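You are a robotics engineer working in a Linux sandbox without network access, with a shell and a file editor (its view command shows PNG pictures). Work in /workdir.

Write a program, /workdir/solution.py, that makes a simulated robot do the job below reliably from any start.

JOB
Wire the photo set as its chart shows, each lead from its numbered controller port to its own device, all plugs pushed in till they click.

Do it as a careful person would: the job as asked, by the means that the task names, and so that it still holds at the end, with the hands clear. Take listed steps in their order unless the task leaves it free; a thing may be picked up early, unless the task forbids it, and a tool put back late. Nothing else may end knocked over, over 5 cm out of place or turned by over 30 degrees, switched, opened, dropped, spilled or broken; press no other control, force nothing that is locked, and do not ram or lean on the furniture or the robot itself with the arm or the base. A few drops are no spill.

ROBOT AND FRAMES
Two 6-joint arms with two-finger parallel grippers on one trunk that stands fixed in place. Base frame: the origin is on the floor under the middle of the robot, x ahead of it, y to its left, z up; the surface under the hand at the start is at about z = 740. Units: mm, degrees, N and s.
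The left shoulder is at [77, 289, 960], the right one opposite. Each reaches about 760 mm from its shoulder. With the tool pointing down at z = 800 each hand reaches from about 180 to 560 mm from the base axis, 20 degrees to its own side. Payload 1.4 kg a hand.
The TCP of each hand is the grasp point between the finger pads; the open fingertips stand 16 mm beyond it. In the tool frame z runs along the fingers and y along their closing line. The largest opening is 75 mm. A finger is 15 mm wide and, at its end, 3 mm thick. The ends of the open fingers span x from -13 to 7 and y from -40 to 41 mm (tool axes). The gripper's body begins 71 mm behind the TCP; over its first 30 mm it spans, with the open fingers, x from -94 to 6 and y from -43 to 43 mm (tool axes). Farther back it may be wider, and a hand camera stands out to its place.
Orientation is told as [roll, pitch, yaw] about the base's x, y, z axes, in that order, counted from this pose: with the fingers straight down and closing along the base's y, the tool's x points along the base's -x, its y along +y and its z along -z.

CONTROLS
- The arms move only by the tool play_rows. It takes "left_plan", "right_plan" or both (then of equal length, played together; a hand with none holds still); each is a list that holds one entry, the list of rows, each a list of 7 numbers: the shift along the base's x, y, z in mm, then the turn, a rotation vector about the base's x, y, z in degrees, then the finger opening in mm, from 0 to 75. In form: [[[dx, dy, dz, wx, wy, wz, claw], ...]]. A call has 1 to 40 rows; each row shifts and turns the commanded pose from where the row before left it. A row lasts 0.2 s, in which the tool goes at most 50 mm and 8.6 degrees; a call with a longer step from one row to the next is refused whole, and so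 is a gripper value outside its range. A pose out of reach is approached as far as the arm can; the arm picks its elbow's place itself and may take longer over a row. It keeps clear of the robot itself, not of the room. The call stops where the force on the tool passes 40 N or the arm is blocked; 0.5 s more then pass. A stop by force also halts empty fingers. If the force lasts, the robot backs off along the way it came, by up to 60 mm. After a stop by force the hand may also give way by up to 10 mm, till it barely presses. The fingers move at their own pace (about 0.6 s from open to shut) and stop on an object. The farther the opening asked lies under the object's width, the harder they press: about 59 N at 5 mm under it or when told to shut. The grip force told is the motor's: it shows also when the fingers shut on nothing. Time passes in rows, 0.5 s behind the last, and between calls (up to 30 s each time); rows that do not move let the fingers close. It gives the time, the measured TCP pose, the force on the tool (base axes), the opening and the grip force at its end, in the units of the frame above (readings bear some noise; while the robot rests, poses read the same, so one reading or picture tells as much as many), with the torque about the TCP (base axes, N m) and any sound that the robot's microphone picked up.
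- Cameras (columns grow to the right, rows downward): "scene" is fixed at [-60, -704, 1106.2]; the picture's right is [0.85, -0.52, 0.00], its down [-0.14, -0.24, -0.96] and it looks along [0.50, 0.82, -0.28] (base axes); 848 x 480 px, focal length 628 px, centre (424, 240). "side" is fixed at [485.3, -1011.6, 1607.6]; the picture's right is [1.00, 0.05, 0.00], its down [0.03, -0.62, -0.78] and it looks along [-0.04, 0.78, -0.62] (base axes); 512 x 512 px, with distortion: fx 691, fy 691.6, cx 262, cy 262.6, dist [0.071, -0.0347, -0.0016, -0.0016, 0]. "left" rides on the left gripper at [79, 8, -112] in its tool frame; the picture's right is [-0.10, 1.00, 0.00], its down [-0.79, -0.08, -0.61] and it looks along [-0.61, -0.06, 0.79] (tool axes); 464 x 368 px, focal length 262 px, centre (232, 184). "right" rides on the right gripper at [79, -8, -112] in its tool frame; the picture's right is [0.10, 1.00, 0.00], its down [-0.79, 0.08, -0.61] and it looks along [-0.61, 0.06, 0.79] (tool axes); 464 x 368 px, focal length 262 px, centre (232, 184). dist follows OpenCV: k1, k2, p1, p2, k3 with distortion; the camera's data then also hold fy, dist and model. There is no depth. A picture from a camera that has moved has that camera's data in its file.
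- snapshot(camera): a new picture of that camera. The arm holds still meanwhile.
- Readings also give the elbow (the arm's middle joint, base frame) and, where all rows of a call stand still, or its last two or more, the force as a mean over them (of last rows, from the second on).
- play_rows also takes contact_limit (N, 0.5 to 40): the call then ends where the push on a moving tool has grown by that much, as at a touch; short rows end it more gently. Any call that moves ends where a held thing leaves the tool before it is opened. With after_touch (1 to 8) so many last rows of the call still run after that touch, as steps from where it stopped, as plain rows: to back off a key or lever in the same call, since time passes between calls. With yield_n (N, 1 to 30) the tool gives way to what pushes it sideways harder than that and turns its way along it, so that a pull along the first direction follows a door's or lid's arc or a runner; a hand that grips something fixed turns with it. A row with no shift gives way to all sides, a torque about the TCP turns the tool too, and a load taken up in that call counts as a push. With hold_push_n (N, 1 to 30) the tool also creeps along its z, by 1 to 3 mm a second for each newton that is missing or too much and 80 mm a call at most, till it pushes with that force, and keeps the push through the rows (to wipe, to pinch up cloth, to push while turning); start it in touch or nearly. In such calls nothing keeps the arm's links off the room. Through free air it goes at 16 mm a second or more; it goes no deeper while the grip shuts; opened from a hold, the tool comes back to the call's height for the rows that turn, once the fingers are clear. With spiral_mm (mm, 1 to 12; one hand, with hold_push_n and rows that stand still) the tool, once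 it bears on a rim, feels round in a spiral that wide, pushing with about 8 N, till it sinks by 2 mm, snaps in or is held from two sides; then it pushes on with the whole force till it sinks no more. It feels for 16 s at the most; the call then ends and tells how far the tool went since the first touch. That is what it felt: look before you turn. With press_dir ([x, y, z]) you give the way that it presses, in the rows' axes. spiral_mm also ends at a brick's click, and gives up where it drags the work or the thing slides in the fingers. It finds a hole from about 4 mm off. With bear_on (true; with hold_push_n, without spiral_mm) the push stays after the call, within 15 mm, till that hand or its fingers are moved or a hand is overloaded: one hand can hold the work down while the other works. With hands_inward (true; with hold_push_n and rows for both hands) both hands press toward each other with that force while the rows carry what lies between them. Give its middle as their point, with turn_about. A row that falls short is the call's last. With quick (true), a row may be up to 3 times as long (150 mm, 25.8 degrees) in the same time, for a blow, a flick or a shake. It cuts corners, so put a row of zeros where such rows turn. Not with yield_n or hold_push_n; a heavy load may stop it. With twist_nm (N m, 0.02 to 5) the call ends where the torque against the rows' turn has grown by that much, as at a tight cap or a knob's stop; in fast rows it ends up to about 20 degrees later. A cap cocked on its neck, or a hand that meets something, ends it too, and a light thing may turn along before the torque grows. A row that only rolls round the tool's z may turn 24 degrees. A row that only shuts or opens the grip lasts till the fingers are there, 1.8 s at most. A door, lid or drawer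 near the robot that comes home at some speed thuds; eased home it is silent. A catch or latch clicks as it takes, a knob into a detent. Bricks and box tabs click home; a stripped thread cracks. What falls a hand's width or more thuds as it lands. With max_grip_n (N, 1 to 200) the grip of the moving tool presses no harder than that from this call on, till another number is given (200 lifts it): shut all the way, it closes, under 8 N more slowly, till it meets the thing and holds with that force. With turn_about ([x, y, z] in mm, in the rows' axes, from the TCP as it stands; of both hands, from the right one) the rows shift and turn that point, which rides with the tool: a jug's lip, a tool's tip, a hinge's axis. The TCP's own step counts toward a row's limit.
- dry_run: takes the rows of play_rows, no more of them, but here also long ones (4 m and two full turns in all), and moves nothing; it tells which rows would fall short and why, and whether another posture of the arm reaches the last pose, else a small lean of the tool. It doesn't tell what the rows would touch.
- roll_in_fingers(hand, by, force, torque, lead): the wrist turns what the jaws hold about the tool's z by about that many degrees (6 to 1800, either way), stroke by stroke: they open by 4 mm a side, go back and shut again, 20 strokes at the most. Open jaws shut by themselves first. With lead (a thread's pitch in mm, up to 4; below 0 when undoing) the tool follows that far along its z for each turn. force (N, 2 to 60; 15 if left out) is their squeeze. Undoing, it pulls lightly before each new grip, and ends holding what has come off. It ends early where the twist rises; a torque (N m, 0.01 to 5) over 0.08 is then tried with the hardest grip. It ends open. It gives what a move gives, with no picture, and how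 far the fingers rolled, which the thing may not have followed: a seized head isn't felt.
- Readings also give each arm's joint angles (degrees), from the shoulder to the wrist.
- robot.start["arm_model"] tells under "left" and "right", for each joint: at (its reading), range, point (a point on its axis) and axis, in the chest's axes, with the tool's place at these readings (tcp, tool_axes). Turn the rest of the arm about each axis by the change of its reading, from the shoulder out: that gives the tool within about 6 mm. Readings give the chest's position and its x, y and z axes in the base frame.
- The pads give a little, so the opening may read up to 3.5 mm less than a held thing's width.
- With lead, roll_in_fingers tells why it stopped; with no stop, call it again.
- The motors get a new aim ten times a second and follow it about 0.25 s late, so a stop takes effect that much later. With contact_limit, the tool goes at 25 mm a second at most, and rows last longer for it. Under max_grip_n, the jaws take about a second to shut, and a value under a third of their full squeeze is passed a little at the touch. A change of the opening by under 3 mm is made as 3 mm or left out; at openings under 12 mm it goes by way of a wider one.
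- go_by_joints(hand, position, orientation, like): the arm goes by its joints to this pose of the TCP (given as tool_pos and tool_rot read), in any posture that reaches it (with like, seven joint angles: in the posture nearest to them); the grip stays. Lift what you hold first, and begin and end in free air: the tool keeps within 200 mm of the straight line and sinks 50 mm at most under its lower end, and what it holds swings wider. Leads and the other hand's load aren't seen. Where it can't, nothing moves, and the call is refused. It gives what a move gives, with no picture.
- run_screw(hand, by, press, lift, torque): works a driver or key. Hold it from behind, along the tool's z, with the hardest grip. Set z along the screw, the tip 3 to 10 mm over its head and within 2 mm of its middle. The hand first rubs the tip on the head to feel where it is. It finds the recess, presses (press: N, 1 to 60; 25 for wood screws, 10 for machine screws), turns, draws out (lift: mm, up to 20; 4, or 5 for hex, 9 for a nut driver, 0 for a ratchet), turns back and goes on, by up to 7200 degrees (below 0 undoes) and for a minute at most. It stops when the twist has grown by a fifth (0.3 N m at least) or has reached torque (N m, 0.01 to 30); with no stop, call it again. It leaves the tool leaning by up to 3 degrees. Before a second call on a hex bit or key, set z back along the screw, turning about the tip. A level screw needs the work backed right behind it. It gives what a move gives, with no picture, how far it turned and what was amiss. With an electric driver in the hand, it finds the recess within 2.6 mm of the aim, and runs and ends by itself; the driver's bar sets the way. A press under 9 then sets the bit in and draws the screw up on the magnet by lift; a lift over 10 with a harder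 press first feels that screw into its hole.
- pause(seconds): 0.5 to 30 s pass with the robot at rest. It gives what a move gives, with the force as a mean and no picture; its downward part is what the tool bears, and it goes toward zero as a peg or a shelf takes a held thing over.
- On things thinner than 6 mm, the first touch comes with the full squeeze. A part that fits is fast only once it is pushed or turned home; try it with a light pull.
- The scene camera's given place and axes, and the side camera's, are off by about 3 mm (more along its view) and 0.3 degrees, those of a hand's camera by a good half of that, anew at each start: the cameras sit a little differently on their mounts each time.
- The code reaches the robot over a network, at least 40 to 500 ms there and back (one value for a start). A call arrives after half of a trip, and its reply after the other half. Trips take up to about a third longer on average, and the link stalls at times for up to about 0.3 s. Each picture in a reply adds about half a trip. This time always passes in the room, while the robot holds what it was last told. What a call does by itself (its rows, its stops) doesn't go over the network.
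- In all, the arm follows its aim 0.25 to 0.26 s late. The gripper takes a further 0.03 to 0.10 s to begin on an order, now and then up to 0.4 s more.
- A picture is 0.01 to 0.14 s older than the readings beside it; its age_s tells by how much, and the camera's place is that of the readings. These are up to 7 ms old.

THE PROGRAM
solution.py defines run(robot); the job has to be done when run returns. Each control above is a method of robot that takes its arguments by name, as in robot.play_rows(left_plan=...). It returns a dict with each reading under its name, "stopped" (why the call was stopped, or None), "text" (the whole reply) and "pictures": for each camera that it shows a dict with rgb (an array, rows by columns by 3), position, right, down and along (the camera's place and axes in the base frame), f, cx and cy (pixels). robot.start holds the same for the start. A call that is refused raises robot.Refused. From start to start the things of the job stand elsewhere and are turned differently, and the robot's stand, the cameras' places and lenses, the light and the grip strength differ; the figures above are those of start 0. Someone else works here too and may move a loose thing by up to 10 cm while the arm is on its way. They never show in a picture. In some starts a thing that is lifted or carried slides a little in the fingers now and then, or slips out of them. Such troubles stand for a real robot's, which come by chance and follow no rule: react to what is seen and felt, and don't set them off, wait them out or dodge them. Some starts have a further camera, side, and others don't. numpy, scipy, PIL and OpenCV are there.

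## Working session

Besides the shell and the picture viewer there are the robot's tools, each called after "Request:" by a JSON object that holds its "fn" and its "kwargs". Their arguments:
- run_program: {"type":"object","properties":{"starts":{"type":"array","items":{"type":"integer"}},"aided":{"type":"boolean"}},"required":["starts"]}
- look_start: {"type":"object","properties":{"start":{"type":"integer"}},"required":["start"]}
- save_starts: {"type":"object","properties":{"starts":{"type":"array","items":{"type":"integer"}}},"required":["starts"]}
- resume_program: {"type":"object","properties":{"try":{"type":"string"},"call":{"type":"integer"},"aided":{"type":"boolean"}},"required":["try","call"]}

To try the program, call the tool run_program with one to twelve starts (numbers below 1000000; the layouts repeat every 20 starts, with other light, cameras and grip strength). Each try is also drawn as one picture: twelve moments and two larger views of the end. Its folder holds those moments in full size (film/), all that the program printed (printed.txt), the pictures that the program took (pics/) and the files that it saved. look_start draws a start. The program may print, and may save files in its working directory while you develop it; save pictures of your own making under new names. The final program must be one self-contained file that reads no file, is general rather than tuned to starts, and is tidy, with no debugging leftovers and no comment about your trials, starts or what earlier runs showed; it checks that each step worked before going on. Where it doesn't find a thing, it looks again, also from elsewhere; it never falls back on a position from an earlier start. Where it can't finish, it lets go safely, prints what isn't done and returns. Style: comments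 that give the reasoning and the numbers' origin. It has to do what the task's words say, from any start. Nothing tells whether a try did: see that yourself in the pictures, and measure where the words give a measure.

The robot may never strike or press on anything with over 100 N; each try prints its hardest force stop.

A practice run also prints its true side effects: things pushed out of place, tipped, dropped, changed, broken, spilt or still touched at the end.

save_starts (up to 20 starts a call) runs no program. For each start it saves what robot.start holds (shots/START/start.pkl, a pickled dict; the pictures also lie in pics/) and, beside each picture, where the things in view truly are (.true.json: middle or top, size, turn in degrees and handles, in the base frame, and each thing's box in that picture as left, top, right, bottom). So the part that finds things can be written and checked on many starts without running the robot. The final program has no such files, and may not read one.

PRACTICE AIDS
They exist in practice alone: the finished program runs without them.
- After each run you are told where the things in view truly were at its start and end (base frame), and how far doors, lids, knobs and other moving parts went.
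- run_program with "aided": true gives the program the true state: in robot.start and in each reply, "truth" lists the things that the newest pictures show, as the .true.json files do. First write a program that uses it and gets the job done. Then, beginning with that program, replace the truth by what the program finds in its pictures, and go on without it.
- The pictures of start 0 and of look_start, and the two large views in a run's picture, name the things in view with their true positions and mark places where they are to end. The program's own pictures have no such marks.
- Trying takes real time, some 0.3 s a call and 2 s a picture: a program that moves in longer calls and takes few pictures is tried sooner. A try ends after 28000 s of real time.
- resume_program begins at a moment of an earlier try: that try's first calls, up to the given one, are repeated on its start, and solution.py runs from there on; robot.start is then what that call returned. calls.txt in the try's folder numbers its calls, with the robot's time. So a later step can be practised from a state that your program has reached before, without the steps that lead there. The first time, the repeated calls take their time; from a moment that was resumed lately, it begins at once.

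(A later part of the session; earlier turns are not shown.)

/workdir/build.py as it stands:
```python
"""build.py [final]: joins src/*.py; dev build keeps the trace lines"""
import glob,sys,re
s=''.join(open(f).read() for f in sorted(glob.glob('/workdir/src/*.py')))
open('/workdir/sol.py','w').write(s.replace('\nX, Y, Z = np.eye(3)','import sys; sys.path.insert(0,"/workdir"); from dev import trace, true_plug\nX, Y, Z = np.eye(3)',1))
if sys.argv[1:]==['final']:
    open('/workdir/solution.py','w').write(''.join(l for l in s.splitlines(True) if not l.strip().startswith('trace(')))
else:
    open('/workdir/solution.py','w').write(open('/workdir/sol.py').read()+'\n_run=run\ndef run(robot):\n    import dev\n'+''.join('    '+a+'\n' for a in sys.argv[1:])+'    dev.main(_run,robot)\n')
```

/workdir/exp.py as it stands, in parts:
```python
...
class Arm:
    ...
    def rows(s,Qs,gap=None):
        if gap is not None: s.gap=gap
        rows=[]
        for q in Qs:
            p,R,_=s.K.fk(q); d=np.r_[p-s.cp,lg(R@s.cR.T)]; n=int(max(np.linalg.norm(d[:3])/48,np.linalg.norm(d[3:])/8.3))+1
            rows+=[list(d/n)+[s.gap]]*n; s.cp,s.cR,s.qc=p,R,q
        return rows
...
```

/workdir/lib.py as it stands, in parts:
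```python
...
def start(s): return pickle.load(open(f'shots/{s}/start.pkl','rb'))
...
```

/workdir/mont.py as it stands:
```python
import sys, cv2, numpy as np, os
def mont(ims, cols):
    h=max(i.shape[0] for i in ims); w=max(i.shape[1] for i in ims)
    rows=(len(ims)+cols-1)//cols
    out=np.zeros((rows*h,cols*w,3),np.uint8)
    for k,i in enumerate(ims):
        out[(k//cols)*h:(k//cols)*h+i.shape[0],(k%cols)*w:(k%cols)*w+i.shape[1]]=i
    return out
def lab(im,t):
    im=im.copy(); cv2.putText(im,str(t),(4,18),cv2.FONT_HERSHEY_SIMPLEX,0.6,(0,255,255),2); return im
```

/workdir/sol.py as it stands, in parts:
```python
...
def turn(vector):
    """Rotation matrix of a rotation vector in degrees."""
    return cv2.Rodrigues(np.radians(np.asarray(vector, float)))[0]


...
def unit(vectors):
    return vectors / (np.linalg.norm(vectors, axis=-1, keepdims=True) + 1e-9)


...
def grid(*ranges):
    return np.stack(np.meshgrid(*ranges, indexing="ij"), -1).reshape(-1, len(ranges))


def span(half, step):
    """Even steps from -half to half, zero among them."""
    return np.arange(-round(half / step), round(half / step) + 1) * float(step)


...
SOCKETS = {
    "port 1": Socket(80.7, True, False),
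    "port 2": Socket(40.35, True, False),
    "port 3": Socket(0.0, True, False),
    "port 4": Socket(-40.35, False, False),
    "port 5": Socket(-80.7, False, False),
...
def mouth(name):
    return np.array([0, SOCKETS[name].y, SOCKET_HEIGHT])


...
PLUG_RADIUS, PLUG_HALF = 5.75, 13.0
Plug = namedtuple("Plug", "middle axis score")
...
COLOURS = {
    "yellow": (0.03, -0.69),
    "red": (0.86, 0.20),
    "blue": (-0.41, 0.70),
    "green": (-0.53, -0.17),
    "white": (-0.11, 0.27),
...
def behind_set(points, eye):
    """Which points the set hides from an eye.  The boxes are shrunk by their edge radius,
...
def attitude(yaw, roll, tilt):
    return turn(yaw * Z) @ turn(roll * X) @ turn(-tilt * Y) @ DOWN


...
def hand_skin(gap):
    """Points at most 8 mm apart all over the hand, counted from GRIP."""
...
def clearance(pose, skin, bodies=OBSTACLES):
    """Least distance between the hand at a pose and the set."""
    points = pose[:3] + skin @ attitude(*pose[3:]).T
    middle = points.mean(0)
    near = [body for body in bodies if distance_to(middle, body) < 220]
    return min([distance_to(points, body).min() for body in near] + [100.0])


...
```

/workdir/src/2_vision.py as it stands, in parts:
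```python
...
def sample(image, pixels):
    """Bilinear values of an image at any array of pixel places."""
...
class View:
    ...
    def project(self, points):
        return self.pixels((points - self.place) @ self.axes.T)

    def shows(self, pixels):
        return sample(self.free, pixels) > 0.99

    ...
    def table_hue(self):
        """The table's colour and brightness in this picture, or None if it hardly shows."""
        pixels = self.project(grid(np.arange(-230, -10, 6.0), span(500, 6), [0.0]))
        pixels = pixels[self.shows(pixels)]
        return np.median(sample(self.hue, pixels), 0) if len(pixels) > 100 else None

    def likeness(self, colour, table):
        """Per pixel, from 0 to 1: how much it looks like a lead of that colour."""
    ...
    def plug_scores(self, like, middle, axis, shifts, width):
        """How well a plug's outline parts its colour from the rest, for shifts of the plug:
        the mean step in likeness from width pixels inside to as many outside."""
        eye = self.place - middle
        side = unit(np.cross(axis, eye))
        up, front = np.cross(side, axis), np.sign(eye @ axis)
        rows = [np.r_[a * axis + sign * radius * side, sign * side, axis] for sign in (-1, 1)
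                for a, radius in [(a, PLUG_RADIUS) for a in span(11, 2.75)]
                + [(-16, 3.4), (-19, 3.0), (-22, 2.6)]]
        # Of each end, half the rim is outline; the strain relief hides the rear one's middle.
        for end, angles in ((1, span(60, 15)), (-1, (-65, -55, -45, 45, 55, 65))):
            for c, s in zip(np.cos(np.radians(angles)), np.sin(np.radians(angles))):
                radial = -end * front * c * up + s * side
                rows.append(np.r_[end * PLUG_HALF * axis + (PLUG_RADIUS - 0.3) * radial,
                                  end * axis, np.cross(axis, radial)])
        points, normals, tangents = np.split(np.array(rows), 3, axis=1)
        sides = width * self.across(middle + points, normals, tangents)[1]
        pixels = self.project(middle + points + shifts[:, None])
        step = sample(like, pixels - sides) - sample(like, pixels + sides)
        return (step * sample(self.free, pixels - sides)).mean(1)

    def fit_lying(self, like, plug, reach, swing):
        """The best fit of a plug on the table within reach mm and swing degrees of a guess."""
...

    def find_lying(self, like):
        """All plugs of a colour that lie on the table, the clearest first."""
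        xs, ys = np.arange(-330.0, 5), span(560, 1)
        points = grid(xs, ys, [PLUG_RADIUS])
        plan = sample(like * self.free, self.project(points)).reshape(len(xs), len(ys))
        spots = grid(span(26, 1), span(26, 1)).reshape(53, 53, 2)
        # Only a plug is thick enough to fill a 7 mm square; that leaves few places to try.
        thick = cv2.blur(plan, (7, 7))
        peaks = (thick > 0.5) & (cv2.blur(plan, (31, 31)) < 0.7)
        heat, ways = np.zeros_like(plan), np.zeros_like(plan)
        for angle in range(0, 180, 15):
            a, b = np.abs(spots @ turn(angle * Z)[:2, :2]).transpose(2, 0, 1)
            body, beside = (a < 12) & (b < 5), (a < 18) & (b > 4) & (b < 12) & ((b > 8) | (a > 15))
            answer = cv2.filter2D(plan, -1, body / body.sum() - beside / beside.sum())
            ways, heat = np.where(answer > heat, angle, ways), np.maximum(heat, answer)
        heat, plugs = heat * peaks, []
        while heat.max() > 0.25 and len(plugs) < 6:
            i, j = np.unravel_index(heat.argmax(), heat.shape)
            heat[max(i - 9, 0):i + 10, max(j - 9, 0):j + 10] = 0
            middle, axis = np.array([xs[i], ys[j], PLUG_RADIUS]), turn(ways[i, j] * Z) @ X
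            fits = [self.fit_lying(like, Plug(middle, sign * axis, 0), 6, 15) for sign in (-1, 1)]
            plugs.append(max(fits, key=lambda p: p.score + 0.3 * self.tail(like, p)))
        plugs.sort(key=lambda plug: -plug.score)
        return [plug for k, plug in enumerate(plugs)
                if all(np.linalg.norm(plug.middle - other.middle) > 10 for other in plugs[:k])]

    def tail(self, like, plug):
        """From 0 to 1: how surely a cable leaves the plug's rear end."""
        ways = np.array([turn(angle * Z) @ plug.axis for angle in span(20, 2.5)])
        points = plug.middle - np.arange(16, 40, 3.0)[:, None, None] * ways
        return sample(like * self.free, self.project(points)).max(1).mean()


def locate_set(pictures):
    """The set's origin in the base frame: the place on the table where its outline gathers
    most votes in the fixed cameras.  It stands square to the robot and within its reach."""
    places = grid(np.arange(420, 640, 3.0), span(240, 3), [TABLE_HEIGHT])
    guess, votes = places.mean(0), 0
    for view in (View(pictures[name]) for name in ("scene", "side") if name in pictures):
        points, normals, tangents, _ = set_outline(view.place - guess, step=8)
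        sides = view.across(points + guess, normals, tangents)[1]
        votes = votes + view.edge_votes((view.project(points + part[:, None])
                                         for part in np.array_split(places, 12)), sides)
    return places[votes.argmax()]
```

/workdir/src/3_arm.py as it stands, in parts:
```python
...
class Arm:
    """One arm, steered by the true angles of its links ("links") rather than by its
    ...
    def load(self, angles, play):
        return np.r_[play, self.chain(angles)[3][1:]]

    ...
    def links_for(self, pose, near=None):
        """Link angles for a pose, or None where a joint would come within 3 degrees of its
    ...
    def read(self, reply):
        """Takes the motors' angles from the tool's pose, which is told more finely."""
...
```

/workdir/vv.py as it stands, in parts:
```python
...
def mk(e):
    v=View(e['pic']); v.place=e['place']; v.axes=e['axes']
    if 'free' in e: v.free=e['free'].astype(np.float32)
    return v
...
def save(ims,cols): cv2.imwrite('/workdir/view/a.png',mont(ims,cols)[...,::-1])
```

View /workdir/view/a.png

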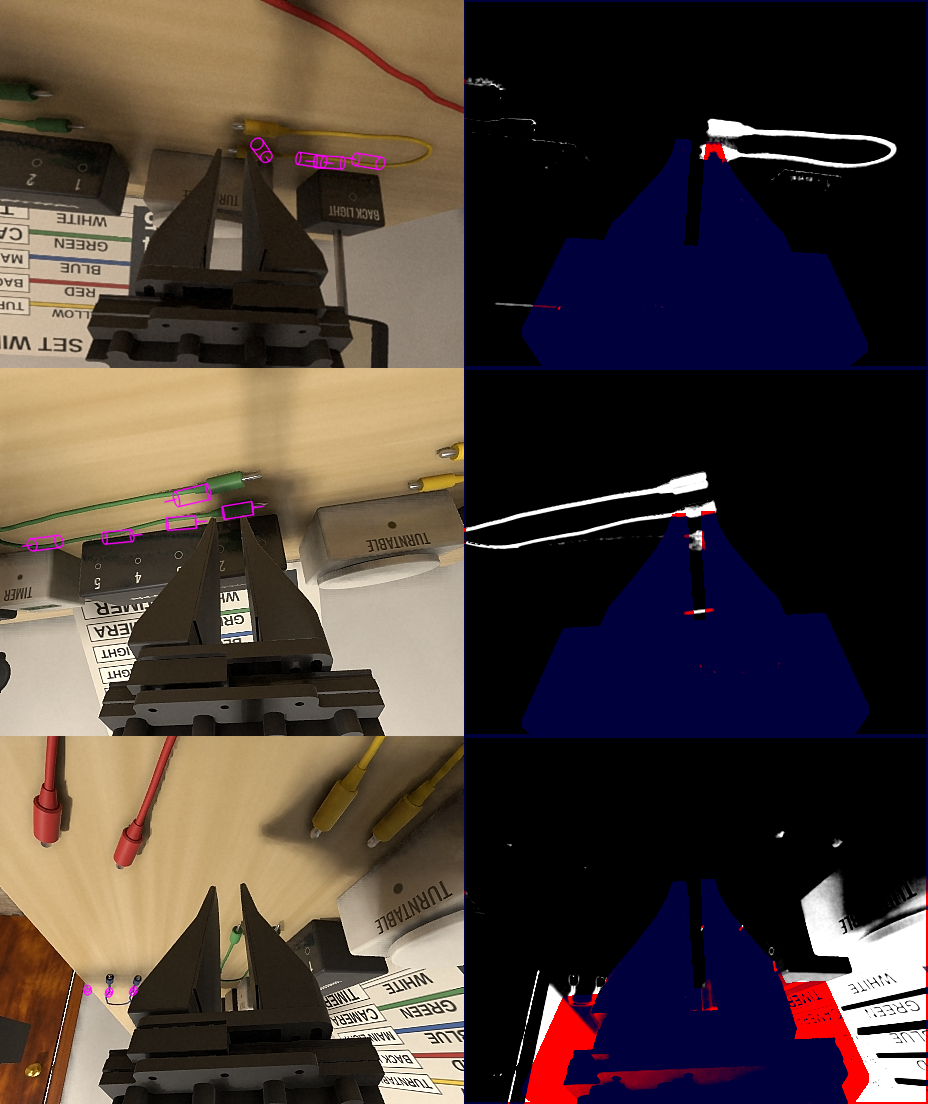

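```bash
cd /workdir && ls runs/010_start6 && grep -l spiral runs/*/calls.txt runs/*/*.py 2>/dev/null; cat runs/010_start6/*.py 2>/dev/null | head -70; cut -c1-200 runs/010_start6/out.txt | tail -32
```

```text
calls.txt
film
film.png
log.pkl
out.txt
pics
printed.txt
solution.py
runs/006_start6/solution.py
import sys; sys.path.insert(0,'/workdir')
from exp import *
def run(robot):
    ba=pickle.load(open('/workdir/ba6.pkl','rb'))
    L=Arm(robot,'left',ba['K']['left']); A=Arm(robot,'right',ba['K']['right'])
    L.go([280,330,980],rmat([0,0,0]))
    kp=np.array([80,80,80,15,10,10.]); ex=np.array([1.,0,0])
    for col,idx,S,hl,roll,mode in[('green',1,[541.5,-70,769.],25,0,0),('green',0,[541.5,-70+40-161,769.],25,0,1),('blue',1,[541.5,-30,769],23,0,0)]:
        S=np.array(S)
        t=plugs(robot.start,col)[idx]
        A.go(np.array(t['centre'])+[0,0,120],rmat([0,-20,60]),30)
        t=min(plugs(A.snap(),col),key=lambda u:np.linalg.norm(np.subtract(u['centre'],t['centre'])))
        yaw=t['yaw']+90; d=np.array([np.cos(np.radians(yaw)),np.sin(np.radians(yaw)),0])
        G=np.array([-2,0,13.8]); R=rmat([0,-35,yaw]); g=np.array(t['centre'])+d*(21-hl); g[2]=745.75
        A.go(g-R@G+[0,0,50],R,30)
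        A.go(g-R@G+[0,0,15],R,speed=8)
        A.go(g-R@G+[0,0,-2],R,speed=4)
        A.grip(0); p,R1=A.pose()
        A.go(p+[0,0,50],R1,speed=10)
        R=rv([roll,0,0])@rmat([0,-35,0]); tips=[]
        def meas():
            r=A.snap(); p,R1=A.pose(); t=min(plugs(r,col),key=lambda t:np.linalg.norm(t['centre']-p)); a=np.radians(t['yaw']+90); c=np.array(t['centre']); c[2]=(c[2]+sum(t['foot_top_z']))/3
            e=np.radians(t['tilt']-90); d=np.array([np.cos(a)*np.cos(e),np.sin(a)*np.cos(e),np.sin(e)]); P(t,R1.T@(c-p)); return R1.T@(c+hl*d-p)
        for k in range(3):
            A.go(S-[80-k*9.3,0,-20+k*2.3],R); tips.append(meas())
        tip=np.mean(tips[1:],0); P('tip',tips)
        def T(): p,R1=A.pose(); return p+R1@tip-S
        for oy in(-1,1.5,-3.5,4,-6):
            o=np.array([0,oy,1.5])
            A.go(S+o-R@tip-ex*22,R,speed=12)
            A.go(S+o-R@tip-ex*3,R,speed=5); a=T()
            A.go(S+o-R@tip+ex*14,R,speed=5); b=T()
            P('PECK',o[1:],a,b,A.r['right_contact_force'])
            if b[0]>1.3: break
            p,R1=A.pose(); A.go(p-ex*(b[0]+8),R1,speed=6)
        else: P('no hole'); continue
        p,R1=A.pose(); t0=p+R1@tip; meas()
        def cmd(W,w=np.zeros(3)):
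            Rw=rv(w)@R; q0=A.ik(t0+ex*6-Rw@tip,Rw); J=A.K.fk(q0)[2]; Jv=(J[:3]+np.cross(J[3:].T,R@tip).T*np.pi/180)*180/np.pi/1000
            return q0+np.degrees(Jv.T@W/kp)
        for F in (5,10,15,20,25):
            c0=A.qc; c1=cmd(ex*F); th=np.arange(1,21)*np.pi/5; amp=np.minimum(1,np.minimum(np.arange(1,21),np.arange(19,-1,-1))/3)
            if mode==0: W=[cmd(ex*F,5*a*np.array([0,np.cos(t),np.sin(t)])) for t,a in zip(th,amp)]
            else: W=[cmd(ex*F+6*a*np.array([0,np.cos(t),np.sin(t)])) for t,a in zip(th,amp)]
            for nm,Q in(('PUSH',[c0+(c1-c0)*k/3 for k in(1,2,3)]),('WIG',W)):
                r=A.play(A.rows(Q)[:40]); p,R1=A.pose()
                P(nm,F,'T',T(),'rot',lg(R1@R.T),'e',A.qc-A.q,'F',r['right_contact_force'],r['right_moment'],r['stopped'] or ''); meas()
        A.play(A.rows([A.qc+(cmd(ex*0)-A.qc)*k/4 for k in(1,2,3,4)])); P('relaxed',T()); meas()
        A.grip(22); meas(); p,R1=A.pose(); A.go(p-R1[:,2]*30,R1,speed=10); meas(); A.go(p+[-60,0,80],R1); A.snap('scene')
    save(robot)
{'name': 'blue plug', 'centre': [472.0, -35.0, 778.0], 'size': [12.0, 11.0, 46.0], 'yaw': -89.0, 'tilt': 90, 'foot_top_z': [772.0, 784.0]} [-1.7 -3.6 14.9]
 138.9 [470.8 -30.  786.7] err [-2.4 -4.1 -1.9] [-0.7  0.4 -0.5] dq [-0.05, -0.04, 0.34, 0.58, 0.53, 0.27] F [-8.9, -6.4, 1.7]  
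{'name': 'blue plug', 'centre': [478.0, -35.0, 774.0], 'size': [12.0, 11.0, 46.0], 'yaw': -90.0, 'tilt': 90, 'foot_top_z': [768.0, 780.0]} [-1.8 -0.6 14.4]
 139.9 [480.1 -30.  784.4] err [ 2.4 -2.8  1.1] [-0.5 -0.1 -0.1] dq [-0.31, 0.07, -0.43, 0.45, 0.25, -0.46] F [-8.1, -6.6, 1.6]  
{'name': 'blue plug', 'centre': [493.0, -33.0, 775.0], 'size': [12.0, 11.0, 46.0], 'yaw': -90.0, 'tilt': 91, 'foot_top_z': [769.0, 781.0]} [-2.5 -0.1 14.7]
tip [array([-20.6,  -3.8,  28.1]), array([-20.7,  -0.4,  27.4]), array([-21.6,  -0.1,  27.5])]
 140.9 [486.4 -30.7 780.9] err [-0.2 -2.4  0.1] [-0.6  0.1  0.1] dq [-0.1, -0.05, -0.03, 0.41, 0.24, -0.37] F [-8.5, -6.7, 2.2]  
 142.3 [505.4 -30.7 780.9] err [-4.1 -3.6 -0.5] [-1.2  1.1  0.6] dq [-0.01, -0.13, -0.09, 1.52, 0.02, -0.74] F [-10.0, -6.5, 2.7]  
 143.9 [522.4 -30.7 780.9] err [-14.   -5.7  -6.5] [-2.2  3.2  1. ] dq [0.28, 0.14, 0.06, 3.5, -0.33, -0.67] F [-13.4, -7.2, 2.0]  
PECK [-1.   1.5] [-7.3 -4.5  0.3] [-0.6 -6.5 -6.9] [-13.4, -7.2, 2.0]
 145.0 [501.  -36.4 774.3] err [-1.8  0.2 -6.3] [-0.6  0.8  0.4] dq [0.12, 1.03, -0.63, 0.45, -0.09, -0.26] F [9.7, 6.6, -2.7]  
 146.0 [486.4 -28.2 780.9] err [-3.2 -2.7 -5.8] [-1.2  1.1  0.7] dq [0.0, 0.74, -0.36, 0.97, -0.09, -0.79] F [7.4, 5.2, -1.9]  
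 147.6 [505.4 -28.2 780.9] err [-2.9 -5.3 -0.4] [-1.2  0.9  0.3] dq [-0.2, -0.21, 0.09, 1.27, 0.17, -0.69] F [-10.3, -7.1, 1.5]  
 149.2 [522.4 -28.2 780.9] err [-14.1  -7.5  -6. ] [-2.3  3.1  0.8] dq [0.2, -0.1, 0.43, 3.38, -0.11, -0.64] F [-13.4, -7.5, 1.7]  
PECK [1.5 1.5] [-6.  -3.8  0.6] [-0.7 -6.  -6.3] [-13.4, -7.5, 1.7]
 150.2 [501.  -35.7 774.8] err [-1.9 -0.6 -6.8] [-0.5  0.7 -0. ] dq [0.1, 1.0, -0.41, 0.29, 0.12, 0.07] F [8.9, 5.8, -2.4]  
 151.2 [486.4 -33.2 780.9] err [-2.2 -0.9 -5.5] [-0.8  0.8 -0.2] dq [0.15, 0.95, -0.75, 1.05, 0.33, 0.22] F [8.0, 5.9, -3.0]  
 152.9 [505.4 -33.2 780.9] err [-2.2 -2.3  0.4] [-0.8  0.7  0.3] dq [-0.02, -0.1, -0.25, 1.2, 0.06, -0.39] F [-9.1, -4.1, 1.3]  
 154.3 [522.4 -33.2 780.9] err [-14.   -3.9  -5.5] [-2.1  3.   0.9] dq [0.47, 0.1, -0.06, 3.51, -0.18, -0.46] F [-11.6, -6.9, 3.0]  
PECK [-3.5  1.5] [-5.3 -5.8  1.6] [-0.6 -7.2 -5.8] [-11.6, -6.9, 3.0]
 155.3 [501.  -37.1 775.4] err [-2.2 -0.2 -6.9] [-0.5  0.7 -0.2] dq [0.15, 0.98, -0.36, 0.28, 0.14, 0.3] F [9.8, 6.4, -3.7]  
 156.3 [486.4 -25.7 780.9] err [-2.4 -3.5 -5.7] [-1.3  0.7 -0.2] dq [0.08, 0.79, -0.39, 0.96, 0.7, -0.04] F [8.9, 5.5, -3.2]  
 157.9 [505.4 -25.7 780.9] err [-4.5 -5.9 -1.7] [-1.5  1.1 -0. ] dq [-0.07, -0.07, -0.0, 1.77, 0.49, -0.32] F [-10.1, -7.7, 1.9]  
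 159.6 [522.4 -25.7 780.9] err [-14.3  -8.4  -6.4] [-2.3  3.   0.4] dq [0.14, -0.22, 0.8, 3.09, -0.0, -0.35] F [-12.8, -7.6, 2.1]  
PECK [4.  1.5] [-7.8 -2.2 -0.8] [-0.9 -4.6 -6.7] [-12.8, -7.6, 2.1]
 160.6 [501.  -34.1 774.4] err [-1.6 -1.4 -6.7] [-0.6  0.7 -0.2] dq [0.04, 0.99, -0.43, 0.38, 0.21, 0.13] F [7.8, 4.7, -2.4]  
 161.6 [486.4 -35.7 780.9] err [-0.7 -0.2 -4.8] [-0.6  0.7 -0.1] dq [0.06, 1.01, -0.99, 0.98, 0.12, 0.14] F [8.8, 4.7, -2.7]  
 163.2 [505.4 -35.7 780.9] err [-1.7 -1.1  0.5] [-0.5  0.6  0.1] dq [0.02, -0.01, -0.39, 1.11, 0.02, -0.15] F [-8.9, -6.0, 1.6]  
 164.6 [522.4 -35.7 780.9] err [-13.8  -2.5  -5.2] [-1.8  3.2  1.1] dq [0.46, 0.16, -0.26, 3.58, -0.53, -0.42] F [-12.4, -6.4, 2.3]  
PECK [-6.   1.5] [-4.8 -7.1  1.7] [-0.4 -8.3 -5.5] [-12.4, -6.4, 2.3]
 165.6 [501.  -38.3 775.7] err [-0.4  0.1 -5.4] [-0.4  0.6 -0.2] dq [0.05, 1.06, -0.86, 0.56, 0.1, 0.25] F [9.0, 5.5, -2.7]  
no hole
```

```bash
cd /workdir && python - <<'E'
import re
s=open('src/2_vision.py').read()
a=s.index('    def find_lying'); b=s.index('def locate_set')
new='''    def find_lying(self, like):
        """All plugs of a colour that lie on the table within 480 mm, the clearest first."""
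        spots = grid(np.arange(-360.0, -5, 2), span(560, 2), [PLUG_RADIUS])
        pixels, ranges = self.project(spots), np.linalg.norm(spots - self.place, axis=1)
        keep = (ranges < 480) & (sample(like * self.free, pixels) > 0.4)
        spots, pixels, scale = spots[keep], pixels[keep], self.focal[0] / ranges[keep]
        # Only a plug is thick enough to fill a ring of 4.5 mm radius, from any side.
        ring = np.array([turn(angle * Z)[:2, 0] for angle in range(0, 360, 30)])
        around = [sample(like, pixels[:, None] + radius * scale[:, None, None] * ring).mean(1)
                  for radius in (4.5, 12)]
        thick, plugs = around[0] * (around[1] < 0.6), []
        while len(spots) and thick.max() > 0.55 and len(plugs) < 6:
            spot, fits = spots[thick.argmax()], []
            for angle in range(0, 360, 15):
                axis = turn(angle * Z) @ X
                shifts = grid(span(12, 2), span(3, 1.5)) @ [axis, np.cross(Z, axis)]
                scores = self.plug_scores(like, spot, axis, shifts, 2.0)
                fits.append(Plug(spot + shifts[scores.argmax()], axis, scores.max()))
            best = max(fits, key=lambda plug: plug.score + 0.4 * self.tail(like, plug))
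            plugs.append(self.fit_lying(like, best, 3, 12))
            for done, radius in ((spot, 8), (plugs[-1].middle - 3 * plugs[-1].axis, 20)):
                thick[np.linalg.norm(spots - done, axis=1) < radius] = 0
        plugs.sort(key=lambda plug: -plug.score)
        return [plug for k, plug in enumerate(plugs)
                if all(np.linalg.norm(plug.middle - other.middle) > 14 for other in plugs[:k])]

    def tail(self, like, plug):
        """From 0 to 1: how surely a cable leaves the plug's rear end, farther than a pin."""
        ways = np.array([turn(angle * Z) @ plug.axis for angle in span(25, 2.5)])
        points = plug.middle - np.arange(24, 50, 3.0)[:, None, None] * ways
        return sample(like * self.free, self.project(points)).max(1).mean()


'''
s=s[:a]+new+s[b:]
s=s.replace("[(-16, 3.4), (-19, 3.0), (-22, 2.6)]","[(-16, 3.3), (-19, 2.9), (-22, 2.5)]").replace("end * PLUG_HALF * axis + (PLUG_RADIUS - 0.3) * radial","end * (PLUG_HALF - 0.3) * axis + (PLUG_RADIUS - 0.4) * radial")
open('src/2_vision.py','w').write(s)
E
python build.py; cat > t3.py <<'E'
from vv import *
import time,sys
V=pickle.load(open(sys.argv[1] if sys.argv[1:] else 'views.pkl','rb')); rows=[];fp=[]; t0=time.time()
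for e in V:
    v=mk(e); tb=v.table_hue(); s,side,k=e['s'],e['side'],e['k']
    if tb is None: continue
    for col,tr in e['truth'].items():
        like=v.likeness(col,tb); P=v.find_lying(like)
        for c,d in tr:
            vis=v.shows(v.project(np.array([c-14*d,c,c+14*d]))).all() and not behind_set(c[None],v.place)[0] and unit(v.place-c)[2]>0.5
            m=[p for p in P if np.linalg.norm(p.middle-c)<9]
            if vis:
                if m:
                    p=m[0]; x=p.middle-c; rows.append((s,side,k,col,np.linalg.norm(c-v.place),p.score,x@d,np.cross(d,x)[2],np.degrees(np.arctan2(np.cross(d,p.axis)[2],d@p.axis))))
                else: rows.append((s,side,k,col,np.linalg.norm(c-v.place),-1,0,0,0))
        for p in P:
            if all(np.linalg.norm(p.middle-c)>=9 for c,d in tr): fp.append((s,side,k,col,np.linalg.norm(p.middle-v.place),p.score,p.middle,unit(v.place-p.middle)[2]))
print('time/view',(time.time()-t0)/len(V))
np.set_printoptions(precision=2,suppress=True,linewidth=200)
for col in COLOURS:
    for lo,hi in ((0,250),(250,350),(350,450)):
        r=np.array([x[4:] for x in rows if x[3]==col and lo<x[4]<=hi])
        if not len(r): continue
        f=r[r[:,1]>=0]; g=f[abs(f[:,4])<90]
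        print(col,lo,hi,len(r),'miss',len(r)-len(f),'flip',len(f)-len(g),'score',np.percentile(f[:,1],[0,10,50]) if len(f) else '', 'mean',g[:,2:].mean(0),'sd',g[:,2:].std(0))
print([x[:4] for x in rows if x[4]<450 and (x[5]<0.5 or abs(x[8])>8)])
print(len(fp)); 
for x in sorted(fp,key=lambda x:-x[5])[:14]: print(x[:4],round(x[4]),round(x[5],2),x[6],round(x[7],2))
E
python t3.py; cat > t7.py <<'E'
from vv import *
ims=[]
for run,ks in (('010_start6',(3,4,8,-2)),('009_start6',(3,5)),('006_start6',(2,3))):
    D=pickle.load(open(f'runs/{run}/log.pkl','rb'))['log']; D=[e for e in D if e['cam']=='right']
    for k in ks:
        rgb=D[k]['pic']['rgb']; ims.append(lab(cv2.resize(rgb[100:200,190:280],None,fx=4,fy=4,interpolation=cv2.INTER_CUBIC),f'{run[:3]} {k}'))
save(ims,4)
E
python t7.py
```

```text
time/view 0.6294431939721108
yellow 0 250 26 miss 0 flip 0 score [0.51 0.61 0.76] mean [-2.41 -0.03 -0.53] sd [1.27 0.74 1.69]
yellow 250 350 26 miss 0 flip 0 score [0.61 0.74 0.82] mean [-2.44  0.06  0.12] sd [0.81 0.69 0.93]
yellow 350 450 27 miss 0 flip 0 score [0.65 0.74 0.88] mean [-2.87  0.08  0.22] sd [0.52 0.62 1.32]
red 0 250 24 miss 0 flip 0 score [0.65 0.7  0.81] mean [-1.7   0.36 -0.41] sd [2.   0.89 0.75]
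red 250 350 20 miss 0 flip 0 score [0.52 0.71 0.88] mean [-1.8  -0.73 -0.33] sd [1.01 0.81 0.64]
red 350 450 18 miss 0 flip 0 score [0.74 0.78 0.91] mean [-2.16 -0.34 -0.16] sd [1.69 1.04 0.9 ]
blue 0 250 30 miss 0 flip 0 score [0.56 0.68 0.81] mean [-0.32 -0.29  0.37] sd [1.14 0.75 1.14]
blue 250 350 20 miss 0 flip 0 score [0.74 0.78 0.9 ] mean [-0.54  0.46  0.14] sd [1.54 0.67 0.97]
blue 350 450 14 miss 0 flip 0 score [0.77 0.78 0.87] mean [-0.98  0.73  0.48] sd [1.65 0.93 1.15]
green 0 250 35 miss 0 flip 0 score [0.43 0.65 0.85] mean [-0.13 -0.59  0.13] sd [0.97 0.61 0.99]
green 250 350 27 miss 0 flip 1 score [0.62 0.73 0.91] mean [-0.2  -0.39 -0.12] sd [0.94 0.62 1.09]
green 350 450 26 miss 0 flip 0 score [0.77 0.86 0.92] mean [-0.33  0.01 -0.29] sd [0.77 0.54 1.08]
white 0 250 23 miss 1 flip 1 score [0.44 0.55 0.76] mean [-1.53 -0.5  -0.25] sd [0.98 0.61 1.39]
white 250 350 26 miss 0 flip 1 score [0.54 0.66 0.81] mean [-1.26  0.23 -0.81] sd [1.01 0.67 2.04]
white 350 450 30 miss 0 flip 3 score [0.62 0.73 0.86] mean [-1.72  0.47  0.06] sd [1.15 0.61 1.02]
[(6, 'left', 12, 'green'), (3, 'right', 0, 'white'), (3, 'right', 0, 'white'), (3, 'right', 8, 'white'), (3, 'right', 10, 'white'), (3, 'right', 15, 'white'), (11, 'right', 10, 'white'), (11, 'right', 18, 'white'), (12, 'right', 7, 'white'), (12, 'left', 1, 'white'), (12, 'left', 17, 'green')]
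464
(12, 'left', 14, 'white') 332 0.79 [-151.09 -194.79    5.75] 0.34
(3, 'right', 11, 'green') 494 0.75 [-40.39  31.79   5.75] 0.3
(6, 'right', 15, 'yellow') 470 0.74 [-121.64  153.76    5.75] 0.25
(6, 'left', 14, 'blue') 435 0.67 [-210.   -201.      5.75] 0.27
(3, 'right', 16, 'red') 464 0.63 [-229.9   109.8     5.75] 0.24
(6, 'left', 16, 'green') 353 0.62 [-114.9     3.9     5.75] 0.32
(3, 'left', 16, 'blue') 353 0.61 [-112.9   -99.48    5.75] 0.31
(11, 'right', 12, 'white') 374 0.57 [   2.65 -146.78    5.75] 0.41
(12, 'right', 15, 'blue') 259 0.56 [-279.41 -244.71    5.75] 0.46
(11, 'left', 12, 'yellow') 297 0.55 [-69.4  369.1    5.75] 0.51
(12, 'left', 13, 'white') 393 0.54 [-221.2  -288.56    5.75] 0.34
(11, 'right', 4, 'yellow') 266 0.53 [-71.86 364.42   5.75] 0.43
(3, 'left', 1, 'white') 460 0.52 [ -92.53 -180.02    5.75] 0.62
(11, 'left', 15, 'white') 381 0.52 [-326.92  157.95    5.75] 0.31
```

View /workdir/view/a.png

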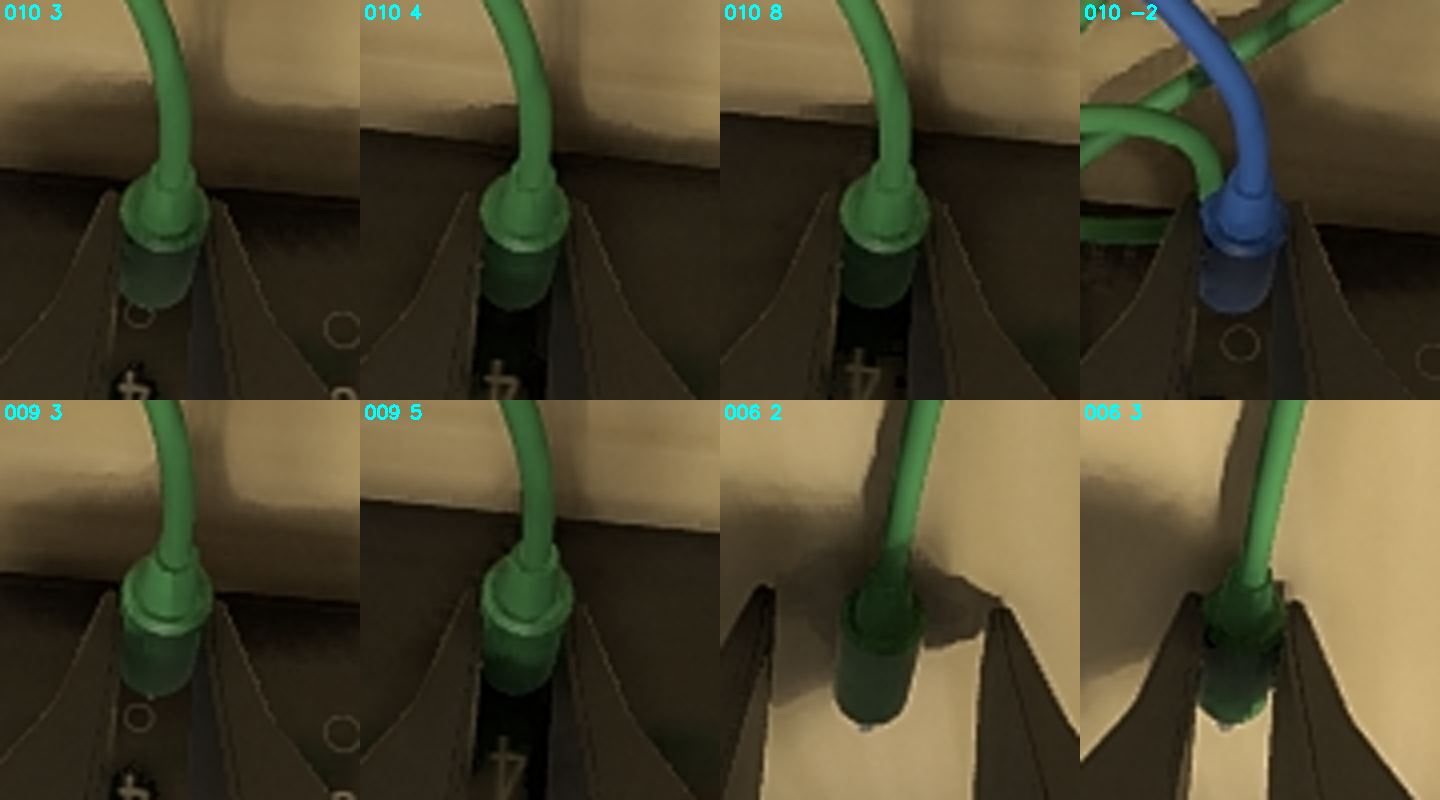

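```bash
cd /workdir && cat > t8.py <<'E'
from vv import *
st=pickle.load(open('shots/0/start.pkl','rb'))
class Fake: start=st
skin=hand_skin(11); upper=skin[skin[:,2]<-45]
for name in SOCKETS:
    side='left' if name in('port 1','port 2','back light','turntable') else 'right'
    print(name)
    for tilt in (28,32,36,40,44):
        row=[]
        for roll in (-40,-35,-30,-20,-10,0,10,20,30,35,40):
            pose=np.r_[mouth(name)-13*X,0,roll,tilt]; c=clearance(pose,upper); low=(pose[:3]+skin@attitude(*pose[3:]).T)[:,2].min()
            ok=all(Arm(Fake,side,np.array([x,y,740.])).links_for(pose+[0,0,0,a,0,b]) is not None for x in(491.5,541.5) for y in(-130,70) for a,b in((6,6),(-6,6),(0,-6))) if c>8 else True
            row.append(f'{c:4.0f}'+(' ' if ok else '*'))
        if name in('port 3','back light','camera','main light','turntable','timer'): print('  ',tilt,''.join(row))
E
python t8.py
```

```text
port 1
port 2
port 3
   28    4    8*  12*  19*  24*  28*  24   19   12    8    4 
   32    6   10*  14*  21*  26*  30*  26   21   14   10    6 
   36    9*  13*  17*  23*  28*  32   28   23   17   13    9 
   40   11*  15*  19*  25*  30*  33   30   25   19   15   11 
   44   14*  18*  22*  28*  32   35   32   28   22   18   14 
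port 4
port 5
back light
   28   15    9    0   -7   -6   -7   -7   -7    8   10    2 
   32   17    9    2   -7   -7   -7   -6   -7   11   13    5 
   36   18   10    1   -7   -7   -7   -7   -7   14   16    9 
   40   18    9    1   -7   -6   -6   -7   -4   16   21   14 
   44   19    9    2   -7   -5   -4   -6   -2   19   25   18 
turntable
   28   -1   -0    3   10   15   19   15   10    3   -0   -1 
   32    0    2    6   12   18   22   18   12    6    2    0 
   36    4    5    9   15   21   24   21   15    9    5    4 
   40    9   10   12   19   24   27   24   19   12   10    9 
   44   14   14   16   22   27   30   27   22   16   14   14 
timer
   28    7   13*  18   21   25   10   -8  -10  -15  -14  -14 
   32    9*  14   20   23   27   10   -2   -7  -13  -13  -13 
   36   10   15   21   25   29   12    5    0   -9   -9  -10 
   40   12   17   22   27   31   17   10    4   -7   -7   -7 
   44   14   19   24   30   33   25   16    7    0   -1   -3 
camera
   28   -4   -9  -13  -14  -15  -14  -14  -15  -11   -5   -5 
   32   -1   -7   -7   -7  -14  -14  -14  -15   -6   -1   -0 
   36    4    0    0   -4  -13  -14  -15  -13   -4    0    2 
   40    9    8    8   -1   -9   -9   -9   -9   -0    4    8 
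   44   16   15   12    1   -5   -6   -6   -5    4    8   14 
main light
   28  -15  -15  -15   -7   -7   -7   -7   -7    3   12   14*
   32  -14  -15  -15   -7   -7   -7   -7   -7    3   12   17 
   36  -12  -12  -13   -7   -5   -7   -7   -7    4   12   19 
   40   -8  -11   -8   -6   -5   -6   -7   -7    3   12   21 
   44   -6   -6   -3   -5   -6   -7   -5   -6    3   12   21 
```

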